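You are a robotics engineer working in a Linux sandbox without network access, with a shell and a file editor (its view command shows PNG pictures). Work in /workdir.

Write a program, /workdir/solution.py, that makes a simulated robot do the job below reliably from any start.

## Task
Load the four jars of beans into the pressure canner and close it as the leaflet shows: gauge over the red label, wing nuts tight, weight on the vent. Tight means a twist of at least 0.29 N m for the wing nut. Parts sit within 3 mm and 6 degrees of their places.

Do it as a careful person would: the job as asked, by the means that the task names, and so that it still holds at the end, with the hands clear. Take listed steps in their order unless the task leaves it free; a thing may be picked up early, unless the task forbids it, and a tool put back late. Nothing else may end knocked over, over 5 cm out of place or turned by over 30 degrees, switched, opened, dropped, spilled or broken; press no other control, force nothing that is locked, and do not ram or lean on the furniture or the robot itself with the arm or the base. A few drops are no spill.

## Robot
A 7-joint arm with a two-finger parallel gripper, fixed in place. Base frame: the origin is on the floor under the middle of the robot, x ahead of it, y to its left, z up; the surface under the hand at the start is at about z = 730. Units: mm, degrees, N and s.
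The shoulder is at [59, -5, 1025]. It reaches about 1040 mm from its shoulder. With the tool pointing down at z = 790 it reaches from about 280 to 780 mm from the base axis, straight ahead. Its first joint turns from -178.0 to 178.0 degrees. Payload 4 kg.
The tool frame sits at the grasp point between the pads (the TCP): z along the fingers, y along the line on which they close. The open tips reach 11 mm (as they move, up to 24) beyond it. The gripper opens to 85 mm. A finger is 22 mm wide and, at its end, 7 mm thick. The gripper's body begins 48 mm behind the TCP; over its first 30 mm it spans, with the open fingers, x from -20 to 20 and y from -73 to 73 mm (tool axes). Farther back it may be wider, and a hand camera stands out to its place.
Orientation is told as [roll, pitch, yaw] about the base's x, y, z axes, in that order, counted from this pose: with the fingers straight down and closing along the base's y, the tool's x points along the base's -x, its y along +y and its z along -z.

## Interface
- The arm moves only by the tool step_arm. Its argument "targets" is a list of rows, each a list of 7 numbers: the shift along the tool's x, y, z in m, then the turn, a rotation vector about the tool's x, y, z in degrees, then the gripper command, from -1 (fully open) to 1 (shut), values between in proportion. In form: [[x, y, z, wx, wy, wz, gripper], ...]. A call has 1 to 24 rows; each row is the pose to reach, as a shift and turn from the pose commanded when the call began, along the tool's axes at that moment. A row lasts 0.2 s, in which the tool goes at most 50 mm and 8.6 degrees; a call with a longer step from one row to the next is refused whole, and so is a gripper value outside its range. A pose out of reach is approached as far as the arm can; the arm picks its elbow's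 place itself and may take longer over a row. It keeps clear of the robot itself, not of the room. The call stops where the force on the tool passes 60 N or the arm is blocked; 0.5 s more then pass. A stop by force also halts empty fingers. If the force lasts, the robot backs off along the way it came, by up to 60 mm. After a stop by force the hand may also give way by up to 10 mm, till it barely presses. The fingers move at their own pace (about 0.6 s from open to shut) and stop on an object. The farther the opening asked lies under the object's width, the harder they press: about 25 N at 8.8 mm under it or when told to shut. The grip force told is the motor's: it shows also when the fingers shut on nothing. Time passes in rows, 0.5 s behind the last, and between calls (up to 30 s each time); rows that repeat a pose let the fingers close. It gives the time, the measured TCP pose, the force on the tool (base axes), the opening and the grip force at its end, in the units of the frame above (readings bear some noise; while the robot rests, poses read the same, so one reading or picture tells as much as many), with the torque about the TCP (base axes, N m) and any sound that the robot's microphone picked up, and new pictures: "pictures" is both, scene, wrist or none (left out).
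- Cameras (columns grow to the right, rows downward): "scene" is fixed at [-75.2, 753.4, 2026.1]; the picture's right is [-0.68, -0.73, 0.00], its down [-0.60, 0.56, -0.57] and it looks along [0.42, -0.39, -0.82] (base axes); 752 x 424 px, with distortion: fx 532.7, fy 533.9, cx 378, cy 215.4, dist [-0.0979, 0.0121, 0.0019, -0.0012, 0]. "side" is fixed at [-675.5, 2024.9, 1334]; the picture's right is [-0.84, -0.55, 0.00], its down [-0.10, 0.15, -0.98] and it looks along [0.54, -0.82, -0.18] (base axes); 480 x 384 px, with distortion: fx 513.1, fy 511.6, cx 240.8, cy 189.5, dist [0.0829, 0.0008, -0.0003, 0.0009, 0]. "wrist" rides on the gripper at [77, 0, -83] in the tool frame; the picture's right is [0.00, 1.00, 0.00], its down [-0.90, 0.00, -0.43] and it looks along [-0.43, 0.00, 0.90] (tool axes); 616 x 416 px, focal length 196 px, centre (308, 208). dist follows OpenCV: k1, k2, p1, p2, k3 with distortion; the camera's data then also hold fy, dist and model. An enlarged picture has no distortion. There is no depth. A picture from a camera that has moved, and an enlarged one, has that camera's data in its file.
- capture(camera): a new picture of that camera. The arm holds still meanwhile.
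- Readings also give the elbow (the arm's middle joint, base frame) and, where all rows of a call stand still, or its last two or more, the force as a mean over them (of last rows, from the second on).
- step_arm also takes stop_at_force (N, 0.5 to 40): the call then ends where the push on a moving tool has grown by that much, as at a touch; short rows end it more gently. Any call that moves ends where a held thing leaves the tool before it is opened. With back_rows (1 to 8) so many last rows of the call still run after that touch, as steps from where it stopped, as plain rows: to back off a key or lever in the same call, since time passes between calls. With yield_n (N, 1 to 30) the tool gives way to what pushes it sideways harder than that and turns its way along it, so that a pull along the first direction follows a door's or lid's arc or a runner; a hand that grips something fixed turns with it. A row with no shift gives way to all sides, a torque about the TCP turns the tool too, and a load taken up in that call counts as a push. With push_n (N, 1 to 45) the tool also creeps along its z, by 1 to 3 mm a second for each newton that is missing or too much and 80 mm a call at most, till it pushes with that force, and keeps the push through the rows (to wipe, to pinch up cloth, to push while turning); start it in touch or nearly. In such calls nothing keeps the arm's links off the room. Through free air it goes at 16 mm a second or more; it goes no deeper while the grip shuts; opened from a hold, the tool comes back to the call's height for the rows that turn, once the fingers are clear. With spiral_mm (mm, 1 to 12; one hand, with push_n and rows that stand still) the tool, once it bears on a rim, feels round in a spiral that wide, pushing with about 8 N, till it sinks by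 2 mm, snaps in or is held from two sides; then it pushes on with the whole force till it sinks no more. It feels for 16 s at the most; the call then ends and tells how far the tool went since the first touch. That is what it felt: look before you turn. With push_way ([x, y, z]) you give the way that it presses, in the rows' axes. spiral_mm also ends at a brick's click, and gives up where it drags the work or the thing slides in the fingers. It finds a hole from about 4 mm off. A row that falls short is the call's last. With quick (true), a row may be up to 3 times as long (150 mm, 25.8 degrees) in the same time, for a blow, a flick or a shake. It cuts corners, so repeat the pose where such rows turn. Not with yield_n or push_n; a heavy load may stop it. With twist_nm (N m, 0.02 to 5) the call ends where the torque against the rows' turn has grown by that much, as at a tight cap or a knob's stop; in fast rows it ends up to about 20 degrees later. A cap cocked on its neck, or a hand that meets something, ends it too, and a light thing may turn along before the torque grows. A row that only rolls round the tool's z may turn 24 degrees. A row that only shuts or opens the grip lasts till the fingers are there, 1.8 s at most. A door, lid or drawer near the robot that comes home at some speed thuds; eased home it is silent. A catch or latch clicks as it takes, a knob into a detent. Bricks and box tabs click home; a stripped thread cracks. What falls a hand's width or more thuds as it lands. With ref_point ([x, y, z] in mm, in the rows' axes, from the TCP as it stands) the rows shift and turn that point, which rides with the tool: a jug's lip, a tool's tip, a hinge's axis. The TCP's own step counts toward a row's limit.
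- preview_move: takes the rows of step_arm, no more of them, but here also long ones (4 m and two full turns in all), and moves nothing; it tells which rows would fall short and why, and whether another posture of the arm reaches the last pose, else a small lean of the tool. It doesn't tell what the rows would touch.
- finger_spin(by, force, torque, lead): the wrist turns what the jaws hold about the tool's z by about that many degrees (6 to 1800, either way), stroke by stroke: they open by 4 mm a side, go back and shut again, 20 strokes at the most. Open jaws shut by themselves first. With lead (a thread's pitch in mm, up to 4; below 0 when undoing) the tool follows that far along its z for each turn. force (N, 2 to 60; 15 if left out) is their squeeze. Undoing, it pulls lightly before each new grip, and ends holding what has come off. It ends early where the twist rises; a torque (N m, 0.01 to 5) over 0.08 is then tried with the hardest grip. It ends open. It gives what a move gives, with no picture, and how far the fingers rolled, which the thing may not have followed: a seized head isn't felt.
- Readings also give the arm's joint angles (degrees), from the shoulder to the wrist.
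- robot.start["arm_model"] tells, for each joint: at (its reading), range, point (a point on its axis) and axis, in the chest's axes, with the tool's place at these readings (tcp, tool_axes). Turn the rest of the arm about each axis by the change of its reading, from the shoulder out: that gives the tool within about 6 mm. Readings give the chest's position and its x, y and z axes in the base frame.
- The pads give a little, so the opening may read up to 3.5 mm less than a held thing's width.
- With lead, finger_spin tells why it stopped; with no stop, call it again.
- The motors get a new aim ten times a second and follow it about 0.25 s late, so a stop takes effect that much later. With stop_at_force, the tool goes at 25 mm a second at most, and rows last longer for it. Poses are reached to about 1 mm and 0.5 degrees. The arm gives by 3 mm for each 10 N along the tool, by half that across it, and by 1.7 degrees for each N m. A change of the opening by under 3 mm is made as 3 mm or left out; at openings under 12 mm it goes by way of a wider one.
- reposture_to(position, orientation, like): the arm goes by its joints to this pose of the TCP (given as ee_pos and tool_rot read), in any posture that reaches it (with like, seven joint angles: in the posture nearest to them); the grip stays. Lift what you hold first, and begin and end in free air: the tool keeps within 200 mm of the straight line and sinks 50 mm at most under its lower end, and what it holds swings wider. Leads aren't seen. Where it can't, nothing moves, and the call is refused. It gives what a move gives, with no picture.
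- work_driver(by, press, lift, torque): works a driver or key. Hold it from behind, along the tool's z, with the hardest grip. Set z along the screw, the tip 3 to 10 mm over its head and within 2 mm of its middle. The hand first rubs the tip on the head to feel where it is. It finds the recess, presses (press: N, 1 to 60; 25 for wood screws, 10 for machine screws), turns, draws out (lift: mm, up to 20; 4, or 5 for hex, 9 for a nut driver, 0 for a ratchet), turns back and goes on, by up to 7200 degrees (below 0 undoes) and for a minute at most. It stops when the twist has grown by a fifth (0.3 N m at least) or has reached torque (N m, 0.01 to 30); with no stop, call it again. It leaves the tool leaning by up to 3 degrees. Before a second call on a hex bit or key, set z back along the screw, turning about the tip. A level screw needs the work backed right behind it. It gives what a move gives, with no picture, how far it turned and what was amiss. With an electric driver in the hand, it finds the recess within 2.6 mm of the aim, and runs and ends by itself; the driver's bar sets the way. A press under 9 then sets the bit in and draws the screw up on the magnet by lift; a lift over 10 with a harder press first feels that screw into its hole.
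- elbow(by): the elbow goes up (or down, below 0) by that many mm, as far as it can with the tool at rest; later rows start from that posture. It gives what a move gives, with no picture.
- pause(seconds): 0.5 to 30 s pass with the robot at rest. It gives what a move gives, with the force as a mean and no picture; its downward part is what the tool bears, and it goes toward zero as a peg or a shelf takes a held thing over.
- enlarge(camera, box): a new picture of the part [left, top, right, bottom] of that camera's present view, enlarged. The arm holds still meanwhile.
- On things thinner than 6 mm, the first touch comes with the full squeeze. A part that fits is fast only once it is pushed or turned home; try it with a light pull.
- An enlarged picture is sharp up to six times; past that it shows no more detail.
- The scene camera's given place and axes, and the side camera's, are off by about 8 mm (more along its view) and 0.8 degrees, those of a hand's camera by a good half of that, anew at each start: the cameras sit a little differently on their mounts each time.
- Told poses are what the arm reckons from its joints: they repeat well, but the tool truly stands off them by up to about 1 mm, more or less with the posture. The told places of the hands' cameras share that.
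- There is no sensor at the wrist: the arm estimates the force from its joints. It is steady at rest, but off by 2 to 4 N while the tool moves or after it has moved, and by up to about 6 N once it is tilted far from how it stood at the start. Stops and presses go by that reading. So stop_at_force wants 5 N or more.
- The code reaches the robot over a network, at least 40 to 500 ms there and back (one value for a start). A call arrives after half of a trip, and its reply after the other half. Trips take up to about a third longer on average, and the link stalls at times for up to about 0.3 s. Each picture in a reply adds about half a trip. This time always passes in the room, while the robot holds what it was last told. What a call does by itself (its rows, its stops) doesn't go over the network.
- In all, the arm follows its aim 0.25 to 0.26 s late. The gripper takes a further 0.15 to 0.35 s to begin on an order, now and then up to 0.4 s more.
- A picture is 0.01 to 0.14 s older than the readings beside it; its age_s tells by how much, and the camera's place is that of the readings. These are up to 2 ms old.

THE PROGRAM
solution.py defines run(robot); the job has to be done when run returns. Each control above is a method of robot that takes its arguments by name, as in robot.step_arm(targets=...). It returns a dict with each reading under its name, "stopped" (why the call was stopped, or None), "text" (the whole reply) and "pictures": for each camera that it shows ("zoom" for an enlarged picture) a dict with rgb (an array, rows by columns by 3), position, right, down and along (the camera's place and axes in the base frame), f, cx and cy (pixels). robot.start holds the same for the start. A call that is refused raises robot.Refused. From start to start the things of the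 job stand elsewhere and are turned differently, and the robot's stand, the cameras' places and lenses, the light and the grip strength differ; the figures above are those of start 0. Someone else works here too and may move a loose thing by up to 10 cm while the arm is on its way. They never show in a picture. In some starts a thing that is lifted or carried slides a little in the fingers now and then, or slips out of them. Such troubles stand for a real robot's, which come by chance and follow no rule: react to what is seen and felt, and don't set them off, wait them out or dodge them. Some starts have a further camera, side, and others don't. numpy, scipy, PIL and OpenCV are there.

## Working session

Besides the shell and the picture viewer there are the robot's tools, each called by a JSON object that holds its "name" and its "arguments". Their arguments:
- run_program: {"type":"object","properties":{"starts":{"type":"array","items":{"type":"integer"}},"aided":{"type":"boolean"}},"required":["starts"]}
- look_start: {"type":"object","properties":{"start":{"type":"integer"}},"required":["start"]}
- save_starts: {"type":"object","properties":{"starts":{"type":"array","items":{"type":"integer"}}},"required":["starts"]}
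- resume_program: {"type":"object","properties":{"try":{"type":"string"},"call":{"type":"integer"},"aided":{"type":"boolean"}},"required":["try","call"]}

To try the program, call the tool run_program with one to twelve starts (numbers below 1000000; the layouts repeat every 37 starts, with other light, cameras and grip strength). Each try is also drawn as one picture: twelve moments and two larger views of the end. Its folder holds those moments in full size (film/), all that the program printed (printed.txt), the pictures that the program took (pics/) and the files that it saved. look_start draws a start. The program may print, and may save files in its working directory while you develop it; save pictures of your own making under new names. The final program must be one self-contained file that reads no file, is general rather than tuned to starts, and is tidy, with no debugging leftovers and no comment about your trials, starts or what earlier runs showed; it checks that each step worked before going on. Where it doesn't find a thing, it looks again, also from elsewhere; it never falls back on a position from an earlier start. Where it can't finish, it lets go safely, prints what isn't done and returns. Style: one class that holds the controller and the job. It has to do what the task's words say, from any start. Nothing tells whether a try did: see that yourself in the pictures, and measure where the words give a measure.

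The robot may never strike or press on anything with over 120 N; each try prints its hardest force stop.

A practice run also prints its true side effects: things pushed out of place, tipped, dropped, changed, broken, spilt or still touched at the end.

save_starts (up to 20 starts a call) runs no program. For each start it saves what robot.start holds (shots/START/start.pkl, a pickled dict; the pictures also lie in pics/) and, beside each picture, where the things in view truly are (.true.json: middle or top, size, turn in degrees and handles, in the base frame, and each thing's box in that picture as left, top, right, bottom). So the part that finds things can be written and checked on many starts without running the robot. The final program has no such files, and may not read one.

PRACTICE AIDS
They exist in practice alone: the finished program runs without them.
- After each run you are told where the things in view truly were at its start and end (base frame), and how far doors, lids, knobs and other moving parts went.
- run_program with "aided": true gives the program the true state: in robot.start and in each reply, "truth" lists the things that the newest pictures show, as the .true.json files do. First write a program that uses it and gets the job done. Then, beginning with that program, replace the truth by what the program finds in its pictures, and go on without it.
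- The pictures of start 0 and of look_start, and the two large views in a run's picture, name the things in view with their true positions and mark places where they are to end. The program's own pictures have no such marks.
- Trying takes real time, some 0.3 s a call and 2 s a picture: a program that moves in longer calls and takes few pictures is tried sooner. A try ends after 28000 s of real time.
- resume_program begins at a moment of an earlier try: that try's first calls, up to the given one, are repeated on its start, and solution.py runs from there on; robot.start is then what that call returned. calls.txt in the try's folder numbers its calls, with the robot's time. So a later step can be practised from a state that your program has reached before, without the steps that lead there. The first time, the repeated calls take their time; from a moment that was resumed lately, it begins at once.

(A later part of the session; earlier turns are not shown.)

```bash
cd /workdir && ls -la . src tmp | head -100 && cat mk.sh && wc -l src/*.py
```

```text
.:
total 132
drwxr-xr-x  9 agent agent  4096 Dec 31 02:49 .
drwxr-xr-x 22 root  root   4096 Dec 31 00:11 ..
drwx------  3 agent agent  4096 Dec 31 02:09 .config
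-rw-r--r--  1 agent agent  4037 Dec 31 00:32 base.py
-rw-r--r--  1 agent agent  1181 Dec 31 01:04 exp.py
-rw-r--r--  1 agent agent  3690 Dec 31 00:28 fit.py
-rw-r--r--  1 agent agent   191 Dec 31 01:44 mk.sh
-rw-r--r--  1 agent agent  1772 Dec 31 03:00 mkres.py
-rw-r--r--  1 agent agent   640 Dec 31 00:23 mont.py
drwxr-xr-x  2 agent agent  4096 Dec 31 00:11 pics
drwxr-xr-x 35 agent agent  4096 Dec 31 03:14 runs
drwxr-xr-x 22 agent agent  4096 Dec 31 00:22 shots
-rw-r--r--  1 agent agent 62535 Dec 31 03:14 solution.py
drwxr-xr-x  2 agent agent  4096 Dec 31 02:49 src
drwxr-xr-x  3 agent agent  4096 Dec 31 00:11 start0
-rw-r--r--  1 agent agent   311 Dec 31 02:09 sub.py
drwxr-xr-x  2 agent agent  4096 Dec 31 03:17 tmp

src:
total 100
drwxr-xr-x 2 agent agent  4096 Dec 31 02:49 .
drwxr-xr-x 9 agent agent  4096 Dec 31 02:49 ..
-rw-r--r-- 1 agent agent  2252 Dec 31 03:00 a_head.py
-rw-r--r-- 1 agent agent  5245 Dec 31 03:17 b2_things.py
-rw-r--r-- 1 agent agent  6005 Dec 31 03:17 b_models.py
-rw-r--r-- 1 agent agent  9998 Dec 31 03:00 c_arm.py
-rw-r--r-- 1 agent agent 10163 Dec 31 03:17 d_sight.py
-rw-r--r-- 1 agent agent  2687 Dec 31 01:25 dev_collect.py
-rw-r--r-- 1 agent agent   766 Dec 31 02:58 dev_hand.py
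-rw-r--r-- 1 agent agent  3177 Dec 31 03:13 dev_run.py
-rw-r--r-- 1 agent agent  8762 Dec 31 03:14 dev_tmp.py
-rw-r--r-- 1 agent agent 22533 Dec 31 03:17 e_job.py

tmp:
total 10152
drwxr-xr-x 2 agent agent    4096 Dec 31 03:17 .
drwxr-xr-x 9 agent agent    4096 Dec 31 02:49 ..
-rw-r--r-- 1 agent agent  431151 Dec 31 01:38 R.pkl
-rw-r--r-- 1 agent agent 3634491 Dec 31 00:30 b.png
-rw-r--r-- 1 agent agent 3996903 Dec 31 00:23 c.png
-rw-r--r-- 1 agent agent    3962 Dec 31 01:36 cal.pkl
-rw-r--r-- 1 agent agent     673 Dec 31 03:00 e1.py
-rw-r--r-- 1 agent agent    1220 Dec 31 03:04 e2.py
-rw-r--r-- 1 agent agent    1035 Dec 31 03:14 e3.py
-rw-r--r-- 1 agent agent    2944 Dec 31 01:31 geo.py
-rw-r--r-- 1 agent agent    1729 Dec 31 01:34 geo2.py
-rw-r--r-- 1 agent agent    3355 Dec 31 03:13 h.py
-rw-r--r-- 1 agent agent     551 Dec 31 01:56 hv.py
-rw-r--r-- 1 agent agent    1278 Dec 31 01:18 lay.py
-rw-r--r-- 1 agent agent    7703 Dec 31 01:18 layouts.json
-rw-r--r-- 1 agent agent 1800629 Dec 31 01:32 m.png
-rw-r--r-- 1 agent agent     870 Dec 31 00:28 m1.py
-rw-r--r-- 1 agent agent    2052 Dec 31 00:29 m2.py
-rw-r--r-- 1 agent agent    3180 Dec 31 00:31 m3.py
-rw-r--r-- 1 agent agent  414977 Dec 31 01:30 mask.png
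-rw-r--r-- 1 agent agent     934 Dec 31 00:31 p.pkl
-rw-r--r-- 1 agent agent     779 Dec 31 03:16 q.py
-rw-r--r-- 1 agent agent    4577 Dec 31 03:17 shp.py
-rw-r--r-- 1 agent agent     611 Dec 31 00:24 t.py
-rw-r--r-- 1 agent agent     379 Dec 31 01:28 t1.py
-rw-r--r-- 1 agent agent     420 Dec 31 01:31 t2.py
-rw-r--r-- 1 agent agent    1591 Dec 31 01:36 t3.py
-rw-r--r-- 1 agent agent     639 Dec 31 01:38 t4.py
-rw-r--r-- 1 agent agent     904 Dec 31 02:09 t5.py
cd /workdir; cat src/a_head.py src/b_models.py src/b2_things.py src/c_arm.py src/d_sight.py src/e_job.py src/${1:-dev_run}.py > solution.py; python3 -c "import solution" && wc -l solution.py
   74 src/a_head.py
   96 src/b2_things.py
  124 src/b_models.py
  189 src/c_arm.py
  172 src/d_sight.py
   51 src/dev_collect.py
   11 src/dev_hand.py
   57 src/dev_run.py
   85 src/dev_tmp.py
  441 src/e_job.py
 1300 total
```

```bash
cd /workdir && cat src/a_head.py src/b_models.py
```

```text
"""Load four jars into the pressure canner and close it as the leaflet shows.

Poses are 4x4 matrices in mm. A thing's frame sits at the middle of its underside. The hand's
frame sits at the TCP, with z back along the fingers and x toward the hand camera.
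"""
import functools
import itertools
from types import SimpleNamespace

import cv2
import numpy as np
from scipy.spatial.transform import Rotation

UP = np.array([0., 0., 1.])
EYE = np.eye(4)
UPPER_ARM, FOREARM, HAND_LENGTH = 420.8, 314.4, 309.5
MAX_REACH, MAX_BEND, MAX_TWIST = 726., 112., 155.
CAMERA_PLACE = (77., 0., 83.)
TABLE_HEIGHT = 730.


def wrap(angle, period=360.):
    return (angle + period / 2) % period - period / 2


def toward(angle):
    """Level unit vectors at these bearings."""
    angle = np.radians(angle)
    return np.stack([np.cos(angle), np.sin(angle), np.zeros_like(angle)], -1)


def bearing(vector):
    return np.degrees(np.arctan2(vector[..., 1], vector[..., 0]))


def pose(at=(0, 0, 0), yaw=0., lean=(0, 0, 0)):
    """A pose turned about the vertical by yaw and then by the rotation vector lean."""
    frame = np.eye(4)
    frame[:3, :3] = (cv2.Rodrigues(np.radians(np.array(lean, float)))[0]
                     @ cv2.Rodrigues(np.radians(yaw) * UP)[0])
    frame[:3, 3] = at
    return frame


def split(frame):
    """The inverse of pose: place, yaw and lean."""
    axis = np.cross(UP, frame[:3, 2])
    size = np.linalg.norm(axis)
    lean = axis / max(size, 1e-9) * np.degrees(np.arctan2(size, frame[2, 2]))
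    return frame[:3, 3].copy(), bearing((pose(lean=-lean) @ frame)[:3, 0]), lean


def gap(first, second):
    """The shift and the rotation vector from one pose to another, along the first one's axes."""
    step = np.linalg.inv(first) @ second
    return step[:3, 3], Rotation.from_matrix(step[:3, :3]).as_rotvec(degrees=True)


def alike(first, second, shift, turn):
    return bool(np.all(np.linalg.norm(gap(first, second), axis=1) <= [shift, turn]))


def raised(frame, height):
    return pose(height * UP) @ frame


def apply(frame, points):
    return np.asarray(points) @ frame[:3, :3].T + frame[:3, 3]


def apart(first, second):
    """The level distance between two poses."""
    return np.hypot(*(first[:2, 3] - second[:2, 3]))


def solid(bottom, top, radius=0., out=0., at=0., length=0., width=0., wall=np.inf):
    """An upright prism, out from the axis at the bearing at: a box with round corners, or a tube."""
    return SimpleNamespace(frame=pose(out * toward(at), at), bottom=bottom, top=top, radius=radius,
                           half=np.array([length, width]) / 2, wall=wall)


def clearance(solids, points, from_above=False):
    """How far points lie outside of all these solids; from above, what they overhang counts as inside."""
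    least = np.inf
    for part in solids:
        local = (points - part.frame[:3, 3]) @ part.frame[:3, :3]
        beside = np.abs(local[..., :2]) - part.half
        beside = (np.linalg.norm(np.maximum(beside, 0), axis=-1)
                  + np.minimum(beside.max(-1), 0) - part.radius)
        sides = [beside, -beside - part.wall, local[..., 2] - part.top, part.bottom - local[..., 2]]
        least = np.minimum(least, np.max(sides[:3] if from_above else sides, axis=0))
    return least


def edge_rows(places, first, second, soft=False):
    """Edge points. Each row holds a place, the normals of the two faces that meet there, and
    whether the edge is soft, which is to say that it shows only as part of the outline."""
    places, first, second = np.broadcast_arrays(places, first, second)
    return np.hstack([places, first, second, np.full((len(places), 1), soft)])


def put(frame, edges):
    """Edge points carried into a frame."""
    turn = frame[:3, :3].T
    return np.hstack([apply(frame, edges[:, :3]), edges[:, 3:6] @ turn, edges[:, 6:9] @ turn, edges[:, 9:]])


def circle(radius, height, count):
    return radius * toward((np.arange(count) + .5) * 360 / count) + height * UP


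def ring(radius, height, count, middle=(0, 0, 0)):
    """Edge points of a level circle."""
    return edge_rows(middle + circle(radius, height, count), circle(1, 0, count), UP)


def stations(start, end, spacing):
    """Points spread along a line."""
    count = max(1, int(np.linalg.norm(np.subtract(end, start)) / spacing))
    return np.linspace(start, end, 2 * count + 1)[1::2]


def outline(part, height, spacing):
    """Edge points around a box."""
    corners = np.array([(1, -1, 0), (1, 1, 0), (-1, 1, 0), (-1, -1, 0)]) * [*part.half, 0] + height * UP
    return put(part.frame, np.vstack([
        edge_rows(stations(corners[side], corners[(side + 1) % 4], spacing), toward(90. * side), UP)
        for side in range(4)]))


def contour(profile):
    """The corners of a line of (x, z) pairs that runs anticlockwise, and the normals of its stretches."""
    corners = np.insert(np.array(profile, float), 1, 0, axis=1)
    normals = np.cross(np.diff(corners, axis=0), [0, 1, 0])
    return corners, -normals / np.linalg.norm(normals, axis=1)[:, None]


def lathe(profile, spacing, count=36):
    """Soft edge points of a round body with this profile of (radius, height) pairs, from the bottom up."""
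    corners, normals = contour(profile)
    left, right = (apply(pose(yaw=side * 180 / count), normals) for side in (1, -1))
    edges = [edge_rows(corners[1:-1], normals[:-1], normals[1:], True)]
    edges += [edge_rows(stations(start, end, spacing), *faces, True)
              for start, end, *faces in zip(corners, corners[1:], left, right)
              if np.linalg.norm(end - start) > spacing]
    return np.vstack([put(pose(yaw=yaw), np.vstack(edges)) for yaw in np.arange(count) * 360 / count])


def slab(profile, thickness, spacing):
    """Soft edge points of an upright plate with this profile of (x, z) pairs."""
    corners, normals = contour(profile)
    half = np.array([0, thickness / 2, 0])
    edges = [edge_rows(stations(corner - .8 * half, corner + .8 * half, spacing / 2), *faces, True)
             for corner, *faces in zip(corners[1:], normals, normals[1:])]
    edges += [edge_rows(stations(start, end, spacing) + side, normal, side, True)
              for start, end, normal in zip(corners, corners[1:], normals) for side in (half, -half)]
    return np.vstack(edges)


@functools.lru_cache
def hand_blocks(opening):
    """Point lattices that fill the parts of the hand. The first seven show in its own camera."""
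    half = opening / 2
    tip = -finger_tip(opening)
    knuckle = max(half + 31, 64)
    finger = [((-11, 11, half, half + 7.5, tip), (-11, 11, half, half + 13, tip + 36)),
              ((-12, 12, half, half + 10, tip + 33), (-14, 14, half, half + 31, tip + 48)),
              ((-14, 14, half, half + 31, tip + 48), (-20, 20, 5, knuckle, 62))]
    blocks = [np.multiply(block, [1, 1, side, side, 1]) for block in finger for side in (1, -1)]
    blocks += [((-25, 25, -35, 35, 50), (-30, 38, -45, 45, 85)),
               ((-20, 20, -64, 64, 62), (-20, 20, -66, 66, 96)),
               ((-34, 34, -34, 34, 100), (-36, 36, -36, 36, 230)),
               ((-53, -33, -18, 18, 84), (-53, -33, -18, 18, 122)),
               ((62, 96, -15, 15, 81), (40, 96, -15, 15, 120)),
               ((30, 73, -46, 46, 139), (30, 73, -46, 46, 166))]
    lattices = []
    for low, high in blocks:
        lattices.append(np.array([(x, y, z) for back, front, left, right, z in np.linspace(low, high, 4)
                                  for x in np.linspace(back, front, 3) for y in np.linspace(left, right, 4)]))
    return lattices


def finger_tip(opening):
    """How far the finger tips reach beyond the TCP."""
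    return np.sqrt(57.15 ** 2 - (opening / 2 - 4.9) ** 2) - 32


def edge_tensor(shades):
    """Per pixel: the colour gradient at twice its angle (two parts) and its energy."""
    across, down = (cv2.Sobel(shades, cv2.CV_32F, dx, 1 - dx, scale=1 / 8) for dx in (1, 0))
    return np.dstack([(across ** 2 - down ** 2).sum(2), (2 * across * down).sum(2),
                      (across ** 2 + down ** 2).sum(2)])


def sample(image, pixels, way=cv2.INTER_LINEAR):
    """An image's values at a table of pixel places."""
    return cv2.remap(image, pixels.astype(np.float32), None, way, borderMode=cv2.BORDER_REPLICATE)
```

```bash
cd /workdir && cat src/b2_things.py src/c_arm.py
```

```text
STUDS = (0., 120., 240.)
STUD_CIRCLE = 133.
VENT = 62.3


def holds(width, step, first=0, cost=0.):
    return [SimpleNamespace(yaw=yaw % 360, width=width, cost=cost) for yaw in range(first, first + 360, step)]


def model(solids, edges, **facts):
    """A kind of thing.

    solids, edges: its shape. circles: (radius, height) of the round edges by which it is spotted,
    in steps of cell mm. turns: the turn after which it looks the same, 0 if it is round.
    middle, extent: the height and radius of the space that a close picture of it shows.
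    face, tint: points on top, and the range of the log ratios red/green and green/blue there.
    count: how many there are. seat_turns: the step between the turns at which it fits its seat.
    grip: the height at which the pads bear, and how far the TCP is behind that place.
    holds: the ways that the hand may face, each with the width between the pads and a cost.
    guide: how far over its seat it meets what guides it there.
    """
    edges = np.vstack(edges)
    bare = (edges[:, 9] > 0) | (clearance(solids, edges[:, :3] + .8 * (edges[:, 3:6] + edges[:, 6:9])) > 0)
    facts = {"tint": ((-.15, -.15), (.15, .15)), "count": 1, "seat_turns": 15, **facts}
    return SimpleNamespace(solids=solids, edges=edges[bare], top=max(part.top for part in solids),
                           wide=facts["extent"] > 100, **facts)


def pot_model():
    """The first stud lies along x, the red label opposite it."""
    lugs = [solid(130, 143.6, out=129, at=at, length=34.5, width=26.2) for at in STUDS]
    studs = [solid(143, 167, 4, STUD_CIRCLE, at) for at in STUDS]
    handles = [solid(94, 106, out=124, at=at, length=28, width=56) for at in (90, 270)]
    edges = [ring(112, 144, 100), ring(104, 144, 100)]
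    edges += [outline(lug, lug.top, 3) for lug in lugs] + [outline(handle, handle.top, 4) for handle in handles]
    return model([solid(0, 144, 112, wall=8), *lugs, *studs, *handles], edges, circles=[(112, 144), (104, 144)],
                 cell=3., turns=360, middle=140, extent=175, face=circle(108, 144, 40))


def lid_model():
    """The vent lies along x, the gauge opposite it."""
    bar = solid(52, 64.3, length=18, width=96)
    bosses = [solid(6, 14.3, 13.7, STUD_CIRCLE, at) for at in STUDS]
    necks = [solid(6, 14, out=120, at=at, length=24, width=23) for at in STUDS]
    fittings = [solid(14, 26, 70), solid(20, 52, 5, VENT), solid(33, 77, out=68, at=180, length=24, width=44)]
    edges = [ring(111.5, 14, 90), ring(100, 14.4, 48), outline(bar, bar.top, 4)]
    edges += [ring(radius, 14.5, 20, boss.frame[:3, 3]) for boss in bosses for radius in (13.7, 4.7)]
    return model([solid(0, 14, 111.5), bar, *bosses, *necks, *fittings], edges, circles=[(111.5, 14), (100, 14.4)],
                 cell=3., turns=360, middle=20, extent=175, face=circle(106, 14, 40),
                 holds=holds(19.6, 180, 90), grip=(58, 5), seat_turns=360, guide=23)


def rack_model():
    """One of its four rings lies along x."""
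    dots = [apply(pose(yaw=45.), [13.83 * x, 13.83 * y, 0]) for x in range(-6, 7) for y in range(-6, 7)]
    edges = [ring(100.2, 7, 120)] + [ring(2.8, 7, 4, dot) for dot in dots if 20 < np.hypot(*dot[:2]) < 88]
    return model([solid(0, 7, 100), solid(0, 100, 4), solid(100, 122, 11)], edges, circles=[(100, 7)],
                 cell=3., turns=90, middle=20, extent=130, face=circle(95, 7, 40),
                 holds=holds(21.6, 15), grip=(111, 7), seat_turns=90, guide=138)


def jar_model():
    return model([solid(0, 84, 29), solid(84, 103.5, 27.2)],
                 [ring(27.3, 103.5, 48), ring(21.5, 103.5, 16), ring(27.4, 89.5, 32)],
                 circles=[(27.3, 103.5)], cell=1.5, turns=0, middle=95, extent=55, face=circle(14, 103, 20),
                 tint=((0, .42), (.32, .9)), count=4, holds=holds(57.2, 15), grip=(88, 8), guide=31)


def nut_model():
    """Its wings lie along x."""
    wings = [solid(6, 22, out=16, at=at, length=16, width=7) for at in (0, 180)]
    edges = [ring(11.7, 17.4, 32), ring(4.15, 18, 20), ring(11.7, 0, 24)]
    edges += [outline(wing, wing.top, 2) for wing in wings]
    return model([solid(0, 17.4, 11.7), *wings], edges, circles=[(11.7, 17), (4.15, 18)],
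                 cell=1.2, turns=180, middle=15, extent=45, face=circle(8, 18, 20),
                 count=3, grip=(13, 18), guide=6,
                 holds=holds(24., 180) + holds(24., 180, 20, 2.) + holds(24., 180, -20, 2.) + holds(47.5, 180, 90, 8.))


def weight_model():
    return model([solid(0, 25.2, 15.85), solid(25, 38.4, 10.9)],
                 [ring(15.85, 25.2, 36), ring(10.9, 38.4, 36), ring(15.9, 0, 24)], circles=[(16, 24), (11, 38)],
                 cell=1.2, turns=0, middle=25, extent=45, face=circle(6, 40, 20),
                 tint=((.25, -.2), (1.6, .25)), holds=holds(31.2, 15), grip=(17, 16), guide=17)


MODELS = dict(pot=pot_model(), lid=lid_model(), rack=rack_model(), jar=jar_model(), nut=nut_model(),
              weight=weight_model())
LABEL = np.array([112.5 * toward(at) + height * UP for at in np.arange(166., 195, 4) for height in (55, 70, 85)])
FAINT_EDGE = 1e-3
SURE = .5
GAPE = 18.
FORK_OPENING, FORK_HEIGHT, FORK_LAG, FORK_END = 28., 9.5, 38., -112.
ON_TABLE = (30., 30., 0., 0., 0., 10.)


class Canner:
    """The arm's controller, its sight and the job."""

    def __init__(self, robot):
        self.robot = robot
        self.reading = {}
        self.things = []
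        self.held, self.grasp = None, EYE
        self.offsets = []
        self.note(robot.start)
        self.opening = self.reading["width"]
        chest = np.array(self.reading["chest position"])
        self.shoulder = chest + np.array([*robot.start["arm_model"]["point"][0][:2], 0.])
        self.mount = np.linalg.inv(self.hand) @ self.told_camera(robot.start["pictures"]["wrist"])
        self.mount[:3, 3] = CAMERA_PLACE
        self.mount_error = EYE
        self.table = TABLE_HEIGHT
        self.white = self.wood = np.zeros(2)

    # ------------------------------------------------------------------ arm

    def note(self, reply):
        """Keep the readings of a reply; tell whether the call ran to its end."""
        self.reading.update(reply)
        self.hand = pose(self.reading["ee_pos"] + np.median(self.offsets[-9:] or [np.zeros(3)], 0), 180.)
        self.hand[:3, :3] = Rotation.from_euler(
            "xyz", self.reading["tool_rot"], degrees=True).as_matrix() @ self.hand[:3, :3]
        if self.held:
            self.held.frame = self.hand @ np.linalg.inv(self.grasp)
        return not reply["stopped"]

    def azimuth(self, frame):
        return bearing(frame[..., :3, 3] - self.shoulder)

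    def posture(self, hand):
        """Reach, wrist bend and wrist twist of the arm at these hand poses, with the elbow up."""
        wrist = hand[..., :3, 3] + HAND_LENGTH * hand[..., :3, 2] - self.shoulder
        reach = np.linalg.norm(wrist, axis=-1)
        fold = (FOREARM ** 2 + reach ** 2 - UPPER_ARM ** 2) / (2 * FOREARM * reach)
        slope = (np.arcsin(wrist[..., 2] / reach) - np.arccos(np.clip(fold, -1, 1)))[..., None]
        forearm = toward(bearing(wrist)) * np.cos(slope) + UP * np.sin(slope)
        forearm = np.einsum("...i,...ij->...j", forearm, hand[..., :3, :3])
        return reach, np.degrees(np.arccos(np.clip(-forearm[..., 2], -1, 1))), -bearing(forearm)

    def within_reach(self, hand, point):
        """This hand pose, leant toward the robot about a point as far as the arm needs it."""
        axis = toward(bearing(point - self.shoulder) - 90)
        for angle in np.arange(0, 60, .5):
            leant = pose(point, lean=angle * axis) @ pose(-point) @ hand
            reach, bend, _ = self.posture(leant)
            if reach <= MAX_REACH and bend <= MAX_BEND:
                break
        return leant

    def follow(self, path, **guard):
        """Run through these hand poses; tell whether nothing stopped the arm."""
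        grip = float(np.clip(1 - 2 * self.opening / 85, -1, 1))
        for first in range(0, len(path), 22):
            rows = []
            for hand in path[first:first + 22]:
                shift, turn = gap(self.hand, hand)
                rows.append([*map(float, np.r_[shift / 1000, turn] * [1, -1, -1, 1, -1, -1]), grip])
            if not self.note(self.robot.step_arm(targets=rows, pictures="none", **guard)):
                return False
        return True

    def pivot(self):
        """The frame that is kept on course, as the hand sees it: that of a held thing, else its own."""
        return np.linalg.inv(self.grasp) if self.held else EYE

    def move(self, goal, stride=45., **guard):
        """Glide to a hand pose; tell whether nothing stopped the arm."""
        ends, pivot = [self.hand, goal], self.pivot()
        (start, yaw, lean), (end, end_yaw, end_lean) = (split(hand @ pivot) for hand in ends)
        sides = [self.azimuth(hand) + wrap(split(hand)[1] - self.azimuth(hand)) for hand in ends]
        turn = sides[1] - sides[0] + wrap(end_yaw - yaw - sides[1] + sides[0])
        first, last = (np.array([np.hypot(*p[:2]), bearing(p), p[2]])
                       for p in (start - self.shoulder, end - self.shoulder))
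        count = 1
        while True:
            path = []
            for part in np.arange(1, count + 1) / count:
                part -= .1 * np.sin(2 * np.pi * part)
                radius, azimuth, height = first + part * (last - first)
                point = self.shoulder + radius * toward(azimuth) + height * UP
                frame = pose(point, yaw + part * turn, lean + part * (end_lean - lean))
                path.append(self.within_reach(frame @ np.linalg.inv(pivot), point))
            steps = np.linalg.norm([gap(*pair) for pair in zip([self.hand] + path, path)], axis=2)
            haste = max((steps / [stride, 7.5]).max(), abs(turn) / 7.5 / count)
            if haste <= 1 or count > 100:
                return self.follow(path, **guard)
            count = int(count * haste) + 1

    def headroom(self):
        """The height at which the pivot passes over everything on the table."""
        tops = [thing.frame[2, 3] + MODELS[thing.kind].top for thing in self.things if thing is not self.held]
        return max([self.table + MODELS["pot"].top, *tops]) + 45

    def travel(self, goal):
        """Go to a hand pose by a way that passes over everything on the table."""
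        ends, pivot = [self.hand, goal], self.pivot()
        way = []
        if apart(self.hand @ pivot, goal @ pivot) > 15 or np.linalg.norm(gap(*ends)[1]) > 12:
            tops = [raised(hand, max(0., self.headroom() - (hand @ pivot)[2, 3])) for hand in ends]
            inner = []
            for hand in tops:
                radius = np.hypot(*((hand @ pivot)[:2, 3] - self.shoulder[:2]))
                shift = (np.clip(radius, 400, 520) - radius) * toward(self.azimuth(hand @ pivot))
                inner.append(pose(shift) @ hand)
            swing = np.linalg.norm(gap(*tops)[1]) > 40
            way = [tops[0], *(inner if swing else []), tops[1]]
        for hand in way + [goal]:
            if hand is not goal and any(alike(hand, other, 8, 3) for other in (self.hand, goal)):
                continue
            if not self.move(hand):
                raise RuntimeError("the arm was stopped on its way: " + self.reading["stopped"])

    def set_opening(self, width):
        """Drive the fingers to this opening and give the opening that they reach."""
        self.opening = width
        grip = float(np.clip(1 - 2 * width / 85, -1, 1))
        self.note(self.robot.step_arm(targets=[[0, 0, 0, 0, 0, 0, grip]] * 2, pictures="none"))
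        return self.reading["width"]

    def straighten(self, hand):
        """Go to a hand pose in free air, with the elbow brought straight up."""
        reach, bend, twist = self.posture(hand)
        like = [float(angle) for angle in (self.azimuth(hand), 15, 0, 85, 0, bend, twist)]
        turn = Rotation.from_matrix((hand @ pose(yaw=180.))[:3, :3]).as_euler("xyz", degrees=True)
        try:
            self.note(self.robot.reposture_to(
                position=hand[:3, 3].tolist(), orientation=turn.tolist(), like=like))
        except self.robot.Refused:
            self.travel(hand)

    # --------------------------------------------------------------- camera

    @staticmethod
    def told_camera(picture):
        camera = pose(picture["position"])
        axes = np.array([picture[axis] for axis in ("right", "down", "along")]).T
        camera[:3, :3] = Rotation.from_matrix(axes).as_matrix()
        return camera

    def snap(self, point=None, radius=None):
        """A picture of the hand camera: all that it sees, or enlarged around a point.

        The camera's told place stands a little off the arm's readings; these are made to agree with it.
        """
        if point is None:
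            picture = self.robot.capture(camera="wrist")["pictures"]["wrist"]
        else:
            whole = self.robot.start["pictures"]["wrist"]
            size = np.array(whole["rgb"].shape[1::-1])
            seen = apply(np.linalg.inv(self.hand @ self.mount @ self.mount_error), point)
            depth = max(seen[2], 1.)
            half = size / 2 * np.clip(2 * whole["f"] * radius / depth / size[1], 1 / 6, .98)
            middle = np.clip([whole["cx"], whole["cy"]] + whole["f"] * seen[:2] / depth, half, size - half)
            box = [int(round(edge)) for edge in (*(middle - half), *(middle + half))]
            picture = self.robot.enlarge(camera="wrist", box=box)["pictures"]["zoom"]
        view = self.make_view(picture, self.reading["width"])
        self.offsets.append(view.hand[:3, 3] - self.reading["ee_pos"])
        self.hand = view.hand
        return view

    def make_view(self, picture, opening):
        camera = self.told_camera(picture)
        shades = cv2.GaussianBlur(np.log(picture["rgb"].astype(np.float32) + 25), (0, 0), .8)
        view = SimpleNamespace(rgb=picture["rgb"], shades=shades, tensor=edge_tensor(shades), camera=camera,
                               focal=picture["f"], centre=np.array([picture["cx"], picture["cy"]]) - .5,
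                               hand=camera @ np.linalg.inv(self.mount), clear=np.zeros(shades.shape[:2], np.uint8))
        view.clear[3:-3, 3:-3] = 1
        for block in hand_blocks(opening)[:7]:
            corners = self.project(view, apply(view.hand, block)).astype(np.int32)
            cv2.fillConvexPoly(view.clear, cv2.convexHull(corners), 0)
        return view

    def viewpoint(self, point, distance, side, slant, lift=0.):
        """The hand pose that shows a point from this distance, lift degrees over the picture's middle.

        The camera stands at the bearing side from the point, counted from straight away from the
        robot, and its line of sight to the point slants from the vertical.
        """
        sight = apply(self.mount, distance * np.array([0, -np.sin(np.radians(lift)), np.cos(np.radians(lift))]))
        own_slant = np.degrees(np.arctan2(*(self.mount[[0, 2], 3] - sight[[0, 2]])))
        hand = (pose(point, bearing(point - self.shoulder) + side)
                @ pose(lean=(0, slant - own_slant, 0)) @ pose(-sight))
        return self.within_reach(hand, point)
```

```bash
cd /workdir && cat src/d_sight.py
```

```text
    # ---------------------------------------------------------------- sight

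    def project(self, view, points, mount_error=None):
        camera = view.camera @ (self.mount_error if mount_error is None else mount_error)
        seen = (points - camera[:3, 3]) @ camera[:3, :3]
        return view.centre + view.focal * seen[..., :2] / np.maximum(seen[..., 2:], 1.)

    @staticmethod
    def scale(view, kind, frame):
        """Pixels for each mm at a thing."""
        return view.focal / max(apply(np.linalg.inv(view.camera) @ frame, MODELS[kind].middle * UP)[2], 30.)

    def profiles(self, view, edges, frame, reach):
        """The picture along the normals of model edges, up to reach pixels to either side."""
        pixels = self.project(view, apply(frame, edges[:, :3]))
        along = self.project(view, apply(frame, edges[:, :3] + .1 * np.cross(edges[:, 3:6], edges[:, 6:9]))) - pixels
        normals = along[:, ::-1] * [1, -1] / (np.linalg.norm(along, axis=1)[:, None] + 1e-9)
        offsets = np.linspace(-reach, reach, 2 * int(np.clip(2 * reach, 3, 16)) + 1)
        tensor = sample(view.tensor, pixels[:, None] + offsets[:, None] * normals[:, None], cv2.INTER_CUBIC)
        across, down = normals.T[..., None]
        aligned = tensor[..., 0] * (across ** 2 - down ** 2) + tensor[..., 1] * 2 * across * down
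        clear = sample(view.clear, pixels[None], cv2.INTER_NEAREST)[0] > 0
        agreement = aligned.mean(1) / (np.abs(tensor[..., 2]).mean(1) + FAINT_EDGE * min(1, 1.5 / reach))
        return SimpleNamespace(pixels=pixels, normals=normals, offsets=offsets, clear=clear,
                               strength=np.sqrt(np.maximum(aligned, 0)), agreement=agreement * clear)

    @staticmethod
    def facing(kind, view, frame):
        """The model's sharp edges, and those of its soft ones that lie on its outline."""
        edges = MODELS[kind].edges
        rays = apply(np.linalg.inv(frame), view.camera[:3, 3]) - edges[:, :3]
        return edges[(edges[:, 9] == 0) | ((rays * edges[:, 3:6]).sum(1) * (rays * edges[:, 6:9]).sum(1) < 0)]

    def visible(self, kind, view, frame):
        """The model's edges that neither the thing itself nor a thing of another kind hides."""
        edges = self.facing(kind, view, frame)
        places = apply(frame, edges[:, :3])
        rays = view.camera[:3, 3] - places
        rays /= np.linalg.norm(rays, axis=1)[:, None]
        points = places[:, None] + np.r_[2:12:2, 12:170:6][:, None] * rays[:, None]
        screens = [(kind, frame)] + [
            (thing.kind, thing.frame) for thing in self.things
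            if thing.kind != kind and apart(thing.frame, frame) < MODELS[kind].extent + MODELS[thing.kind].extent]
        shown = np.ones(len(edges), bool)
        for other, place in screens:
            shown[shown] = clearance(MODELS[other].solids, apply(np.linalg.inv(place), points[shown])).min(1) > -.2
        return edges[shown]

    def match(self, view, edges, frame, reach):
        """For model edges with a picture edge nearby: their places, that edge's pixels and its normals."""
        seen = self.profiles(view, edges, frame, reach + 1)
        before, here, after = seen.strength[:, :-2], seen.strength[:, 1:-1], seen.strength[:, 2:]
        offsets = seen.offsets[1:-1]
        peaks = np.sqrt(here) * (here >= before) * (here > after) * (here ** 2 > FAINT_EDGE / 2)
        best = np.arange(len(edges)), np.argmax(peaks * np.exp(-.5 * (offsets / reach) ** 2), axis=1)
        found = seen.clear & (peaks[best] > 0)
        between = (before - after)[best] / np.minimum((before - 2 * here + after)[best], -1e-9) / 2
        shifts = offsets[best[1]] + between * (offsets[1] - offsets[0])
        return edges[found, :3], (seen.pixels + shifts[:, None] * seen.normals)[found], seen.normals[found]

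    def fit(self, kind, views, frame, slack=ON_TABLE, pivot=None, mount_slack=(0.,) * 6, spread=4.):
        """Lay a model's edges on those in the pictures, starting within spread mm of them.

        slack tells how far the thing may shift and turn along the pivot's axes, and mount_slack
        the same for the camera on its mount.
        """
        slack = np.r_[slack, mount_slack]
        free, prior = np.eye(12)[slack > 0], np.diag(slack[slack > 0] ** -2.)
        pivot = frame if pivot is None else pivot
        within, mount_error = np.linalg.inv(pivot) @ frame, self.mount_error

        def moved(change):
            change = change @ free
            return (pivot @ pose(change[:3], lean=change[3:6]) @ within,
                    mount_error @ pose(change[6:9], lean=change[9:]))

        def misses(change):
            thing, camera = moved(change)
            return np.concatenate([
                ((self.project(view, apply(thing, points), camera) - pixels) * normals).sum(1) * 3 / reach
                for view, reach, (points, pixels, normals) in zip(views, reaches, matches)])

        change = np.zeros(len(free))
        shown = [self.visible(kind, view, frame) for view in views]
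        if min(map(len, shown)) < 8:
            return frame
        for width in np.geomspace(spread, .4, 7):
            reaches = [max(1.5, width * self.scale(view, kind, frame)) for view in views]
            matches = [self.match(view, edges, frame, reach) for view, edges, reach in zip(views, shown, reaches)]
            miss = misses(change)
            slopes = np.array([misses(change + .01 * axis) - miss for axis in np.eye(len(free))]).T / .01
            step = np.zeros(len(free))
            for _ in range(6):
                weighed = slopes.T / (1 + (miss + slopes @ step) ** 2) * min(1, 40 * len(views) / (len(miss) + 1))
                step = -np.linalg.solve(weighed @ slopes + prior, weighed @ miss + prior @ change)
            change = change + step
            frame, self.mount_error = moved(change)
        return frame

    def support(self, kind, view, frame):
        """How well a picture bears out a thing at this pose, from 0 to 1."""
        reach = max(1.5, .5 * self.scale(view, kind, frame))
        edges = self.visible(kind, view, frame)
        if len(edges) < 8:
            return 0.
        seen = self.profiles(view, edges, frame, reach)
        return seen.agreement.sum() / max(seen.clear.sum(), .25 * len(self.facing(kind, view, frame)))

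    def spots(self, kind, view, frame, span, count):
        """The poses, up to span from this one, where the picture best shows the model's circles."""
        shape = MODELS[kind]
        cell = max(shape.cell, .7 / self.scale(view, kind, frame))
        steps = np.arange(-(span + shape.circles[0][0]) // cell - 3, (span + shape.circles[0][0]) // cell + 5) * cell
        x, y = np.meshgrid(steps, steps)
        blurred = cv2.GaussianBlur(view.shades, (0, 0), max(.3, .5 * cell * self.scale(view, kind, frame)))
        score = 0
        for radius, height in shape.circles:
            pixels = self.project(view, apply(frame, np.dstack([x, y, np.full_like(x, height)])))
            tensor = edge_tensor(sample(blurred, pixels))
            weight = sample(view.clear, pixels, cv2.INTER_NEAREST) / (tensor[..., 2] + FAINT_EDGE)
            near = np.arange(-(radius // cell) - 2, radius // cell + 3)
            near = near + 1j * near[:, None]
            band = np.exp(-.5 * ((np.abs(near) - radius / cell) / .6) ** 2)
            kernel = band / band.sum() * np.exp(2j * np.angle(near))
            for index, part in enumerate((kernel.real, kernel.imag)):
                score = score + cv2.filter2D(tensor[..., index] * weight, -1, part, borderType=cv2.BORDER_CONSTANT)
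        score[np.hypot(x, y) > span] = 0
        found = []
        for _ in range(count):
            best = np.unravel_index(score.argmax(), score.shape)
            if score[best] > .15 * len(shape.circles):
                found.append(frame @ pose((x[best], y[best], 0)))
            score[np.hypot(x - x[best], y - y[best]) < shape.circles[0][0] / 2] = 0
        return found

    def best_turn(self, kind, view, frame):
        """The pose turned about its axis so that the model's edges agree best with the picture."""
        shape = MODELS[kind]
        reach = max(1.5, (1.5 if kind == "rack" else shape.cell) * self.scale(view, kind, frame))
        step = 5 if kind == "nut" else 1.5
        turns = [frame @ pose(yaw=yaw) for yaw in np.arange(-shape.turns / 2, shape.turns / 2 + 1, step)]
        return max(turns, key=lambda turn: self.profiles(
            view, self.facing(kind, view, turn), turn, reach).agreement.mean())

    def sightings(self, kind, view, frame, span, count=3, depth=0.):
        """Likely poses of a thing within span mm of this one and depth mm of its level, the best first."""
        found = []
        for height in np.arange(-depth, depth + 1, 7):
            for spot in self.spots(kind, view, raised(frame, height), span, count):
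                spot = self.fit(kind, [view], self.best_turn(kind, view, spot), (30, 30, depth, 0, 0, 10),
                                spread=1.5 * MODELS[kind].cell)
                found.append((self.support(kind, view, spot), spot))
        return sorted(found, key=lambda sighting: -sighting[0])

    def tints(self, view, points):
        """The log ratios red/green and green/blue at those of the points that are in view."""
        pixels = self.project(view, points)[None]
        rgb = np.log(sample(view.rgb, pixels)[0] + 5.)[sample(view.clear, pixels, cv2.INTER_NEAREST)[0] > 0]
        return rgb[:, :2] - rgb[:, 1:] - self.white

    def share(self, view, points, low, high):
        """The share of these points that show a tint in this range."""
        tints = self.tints(view, points)
        return ((tints > low) & (tints < high)).all(1).sum() / max(len(tints), len(points) / 3)

    def looks_right(self, kind, view, frame):
        """Whether what is seen there has the thing's colour and stands on the table."""
        shape = MODELS[kind]
        around = apply(frame, circle(.8 * shape.extent, 0, 24))
        return (self.share(view, apply(frame, shape.face), *shape.tint) > .5
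                and self.share(view, around, self.wood - .2, self.wood + .2) > .2)
```

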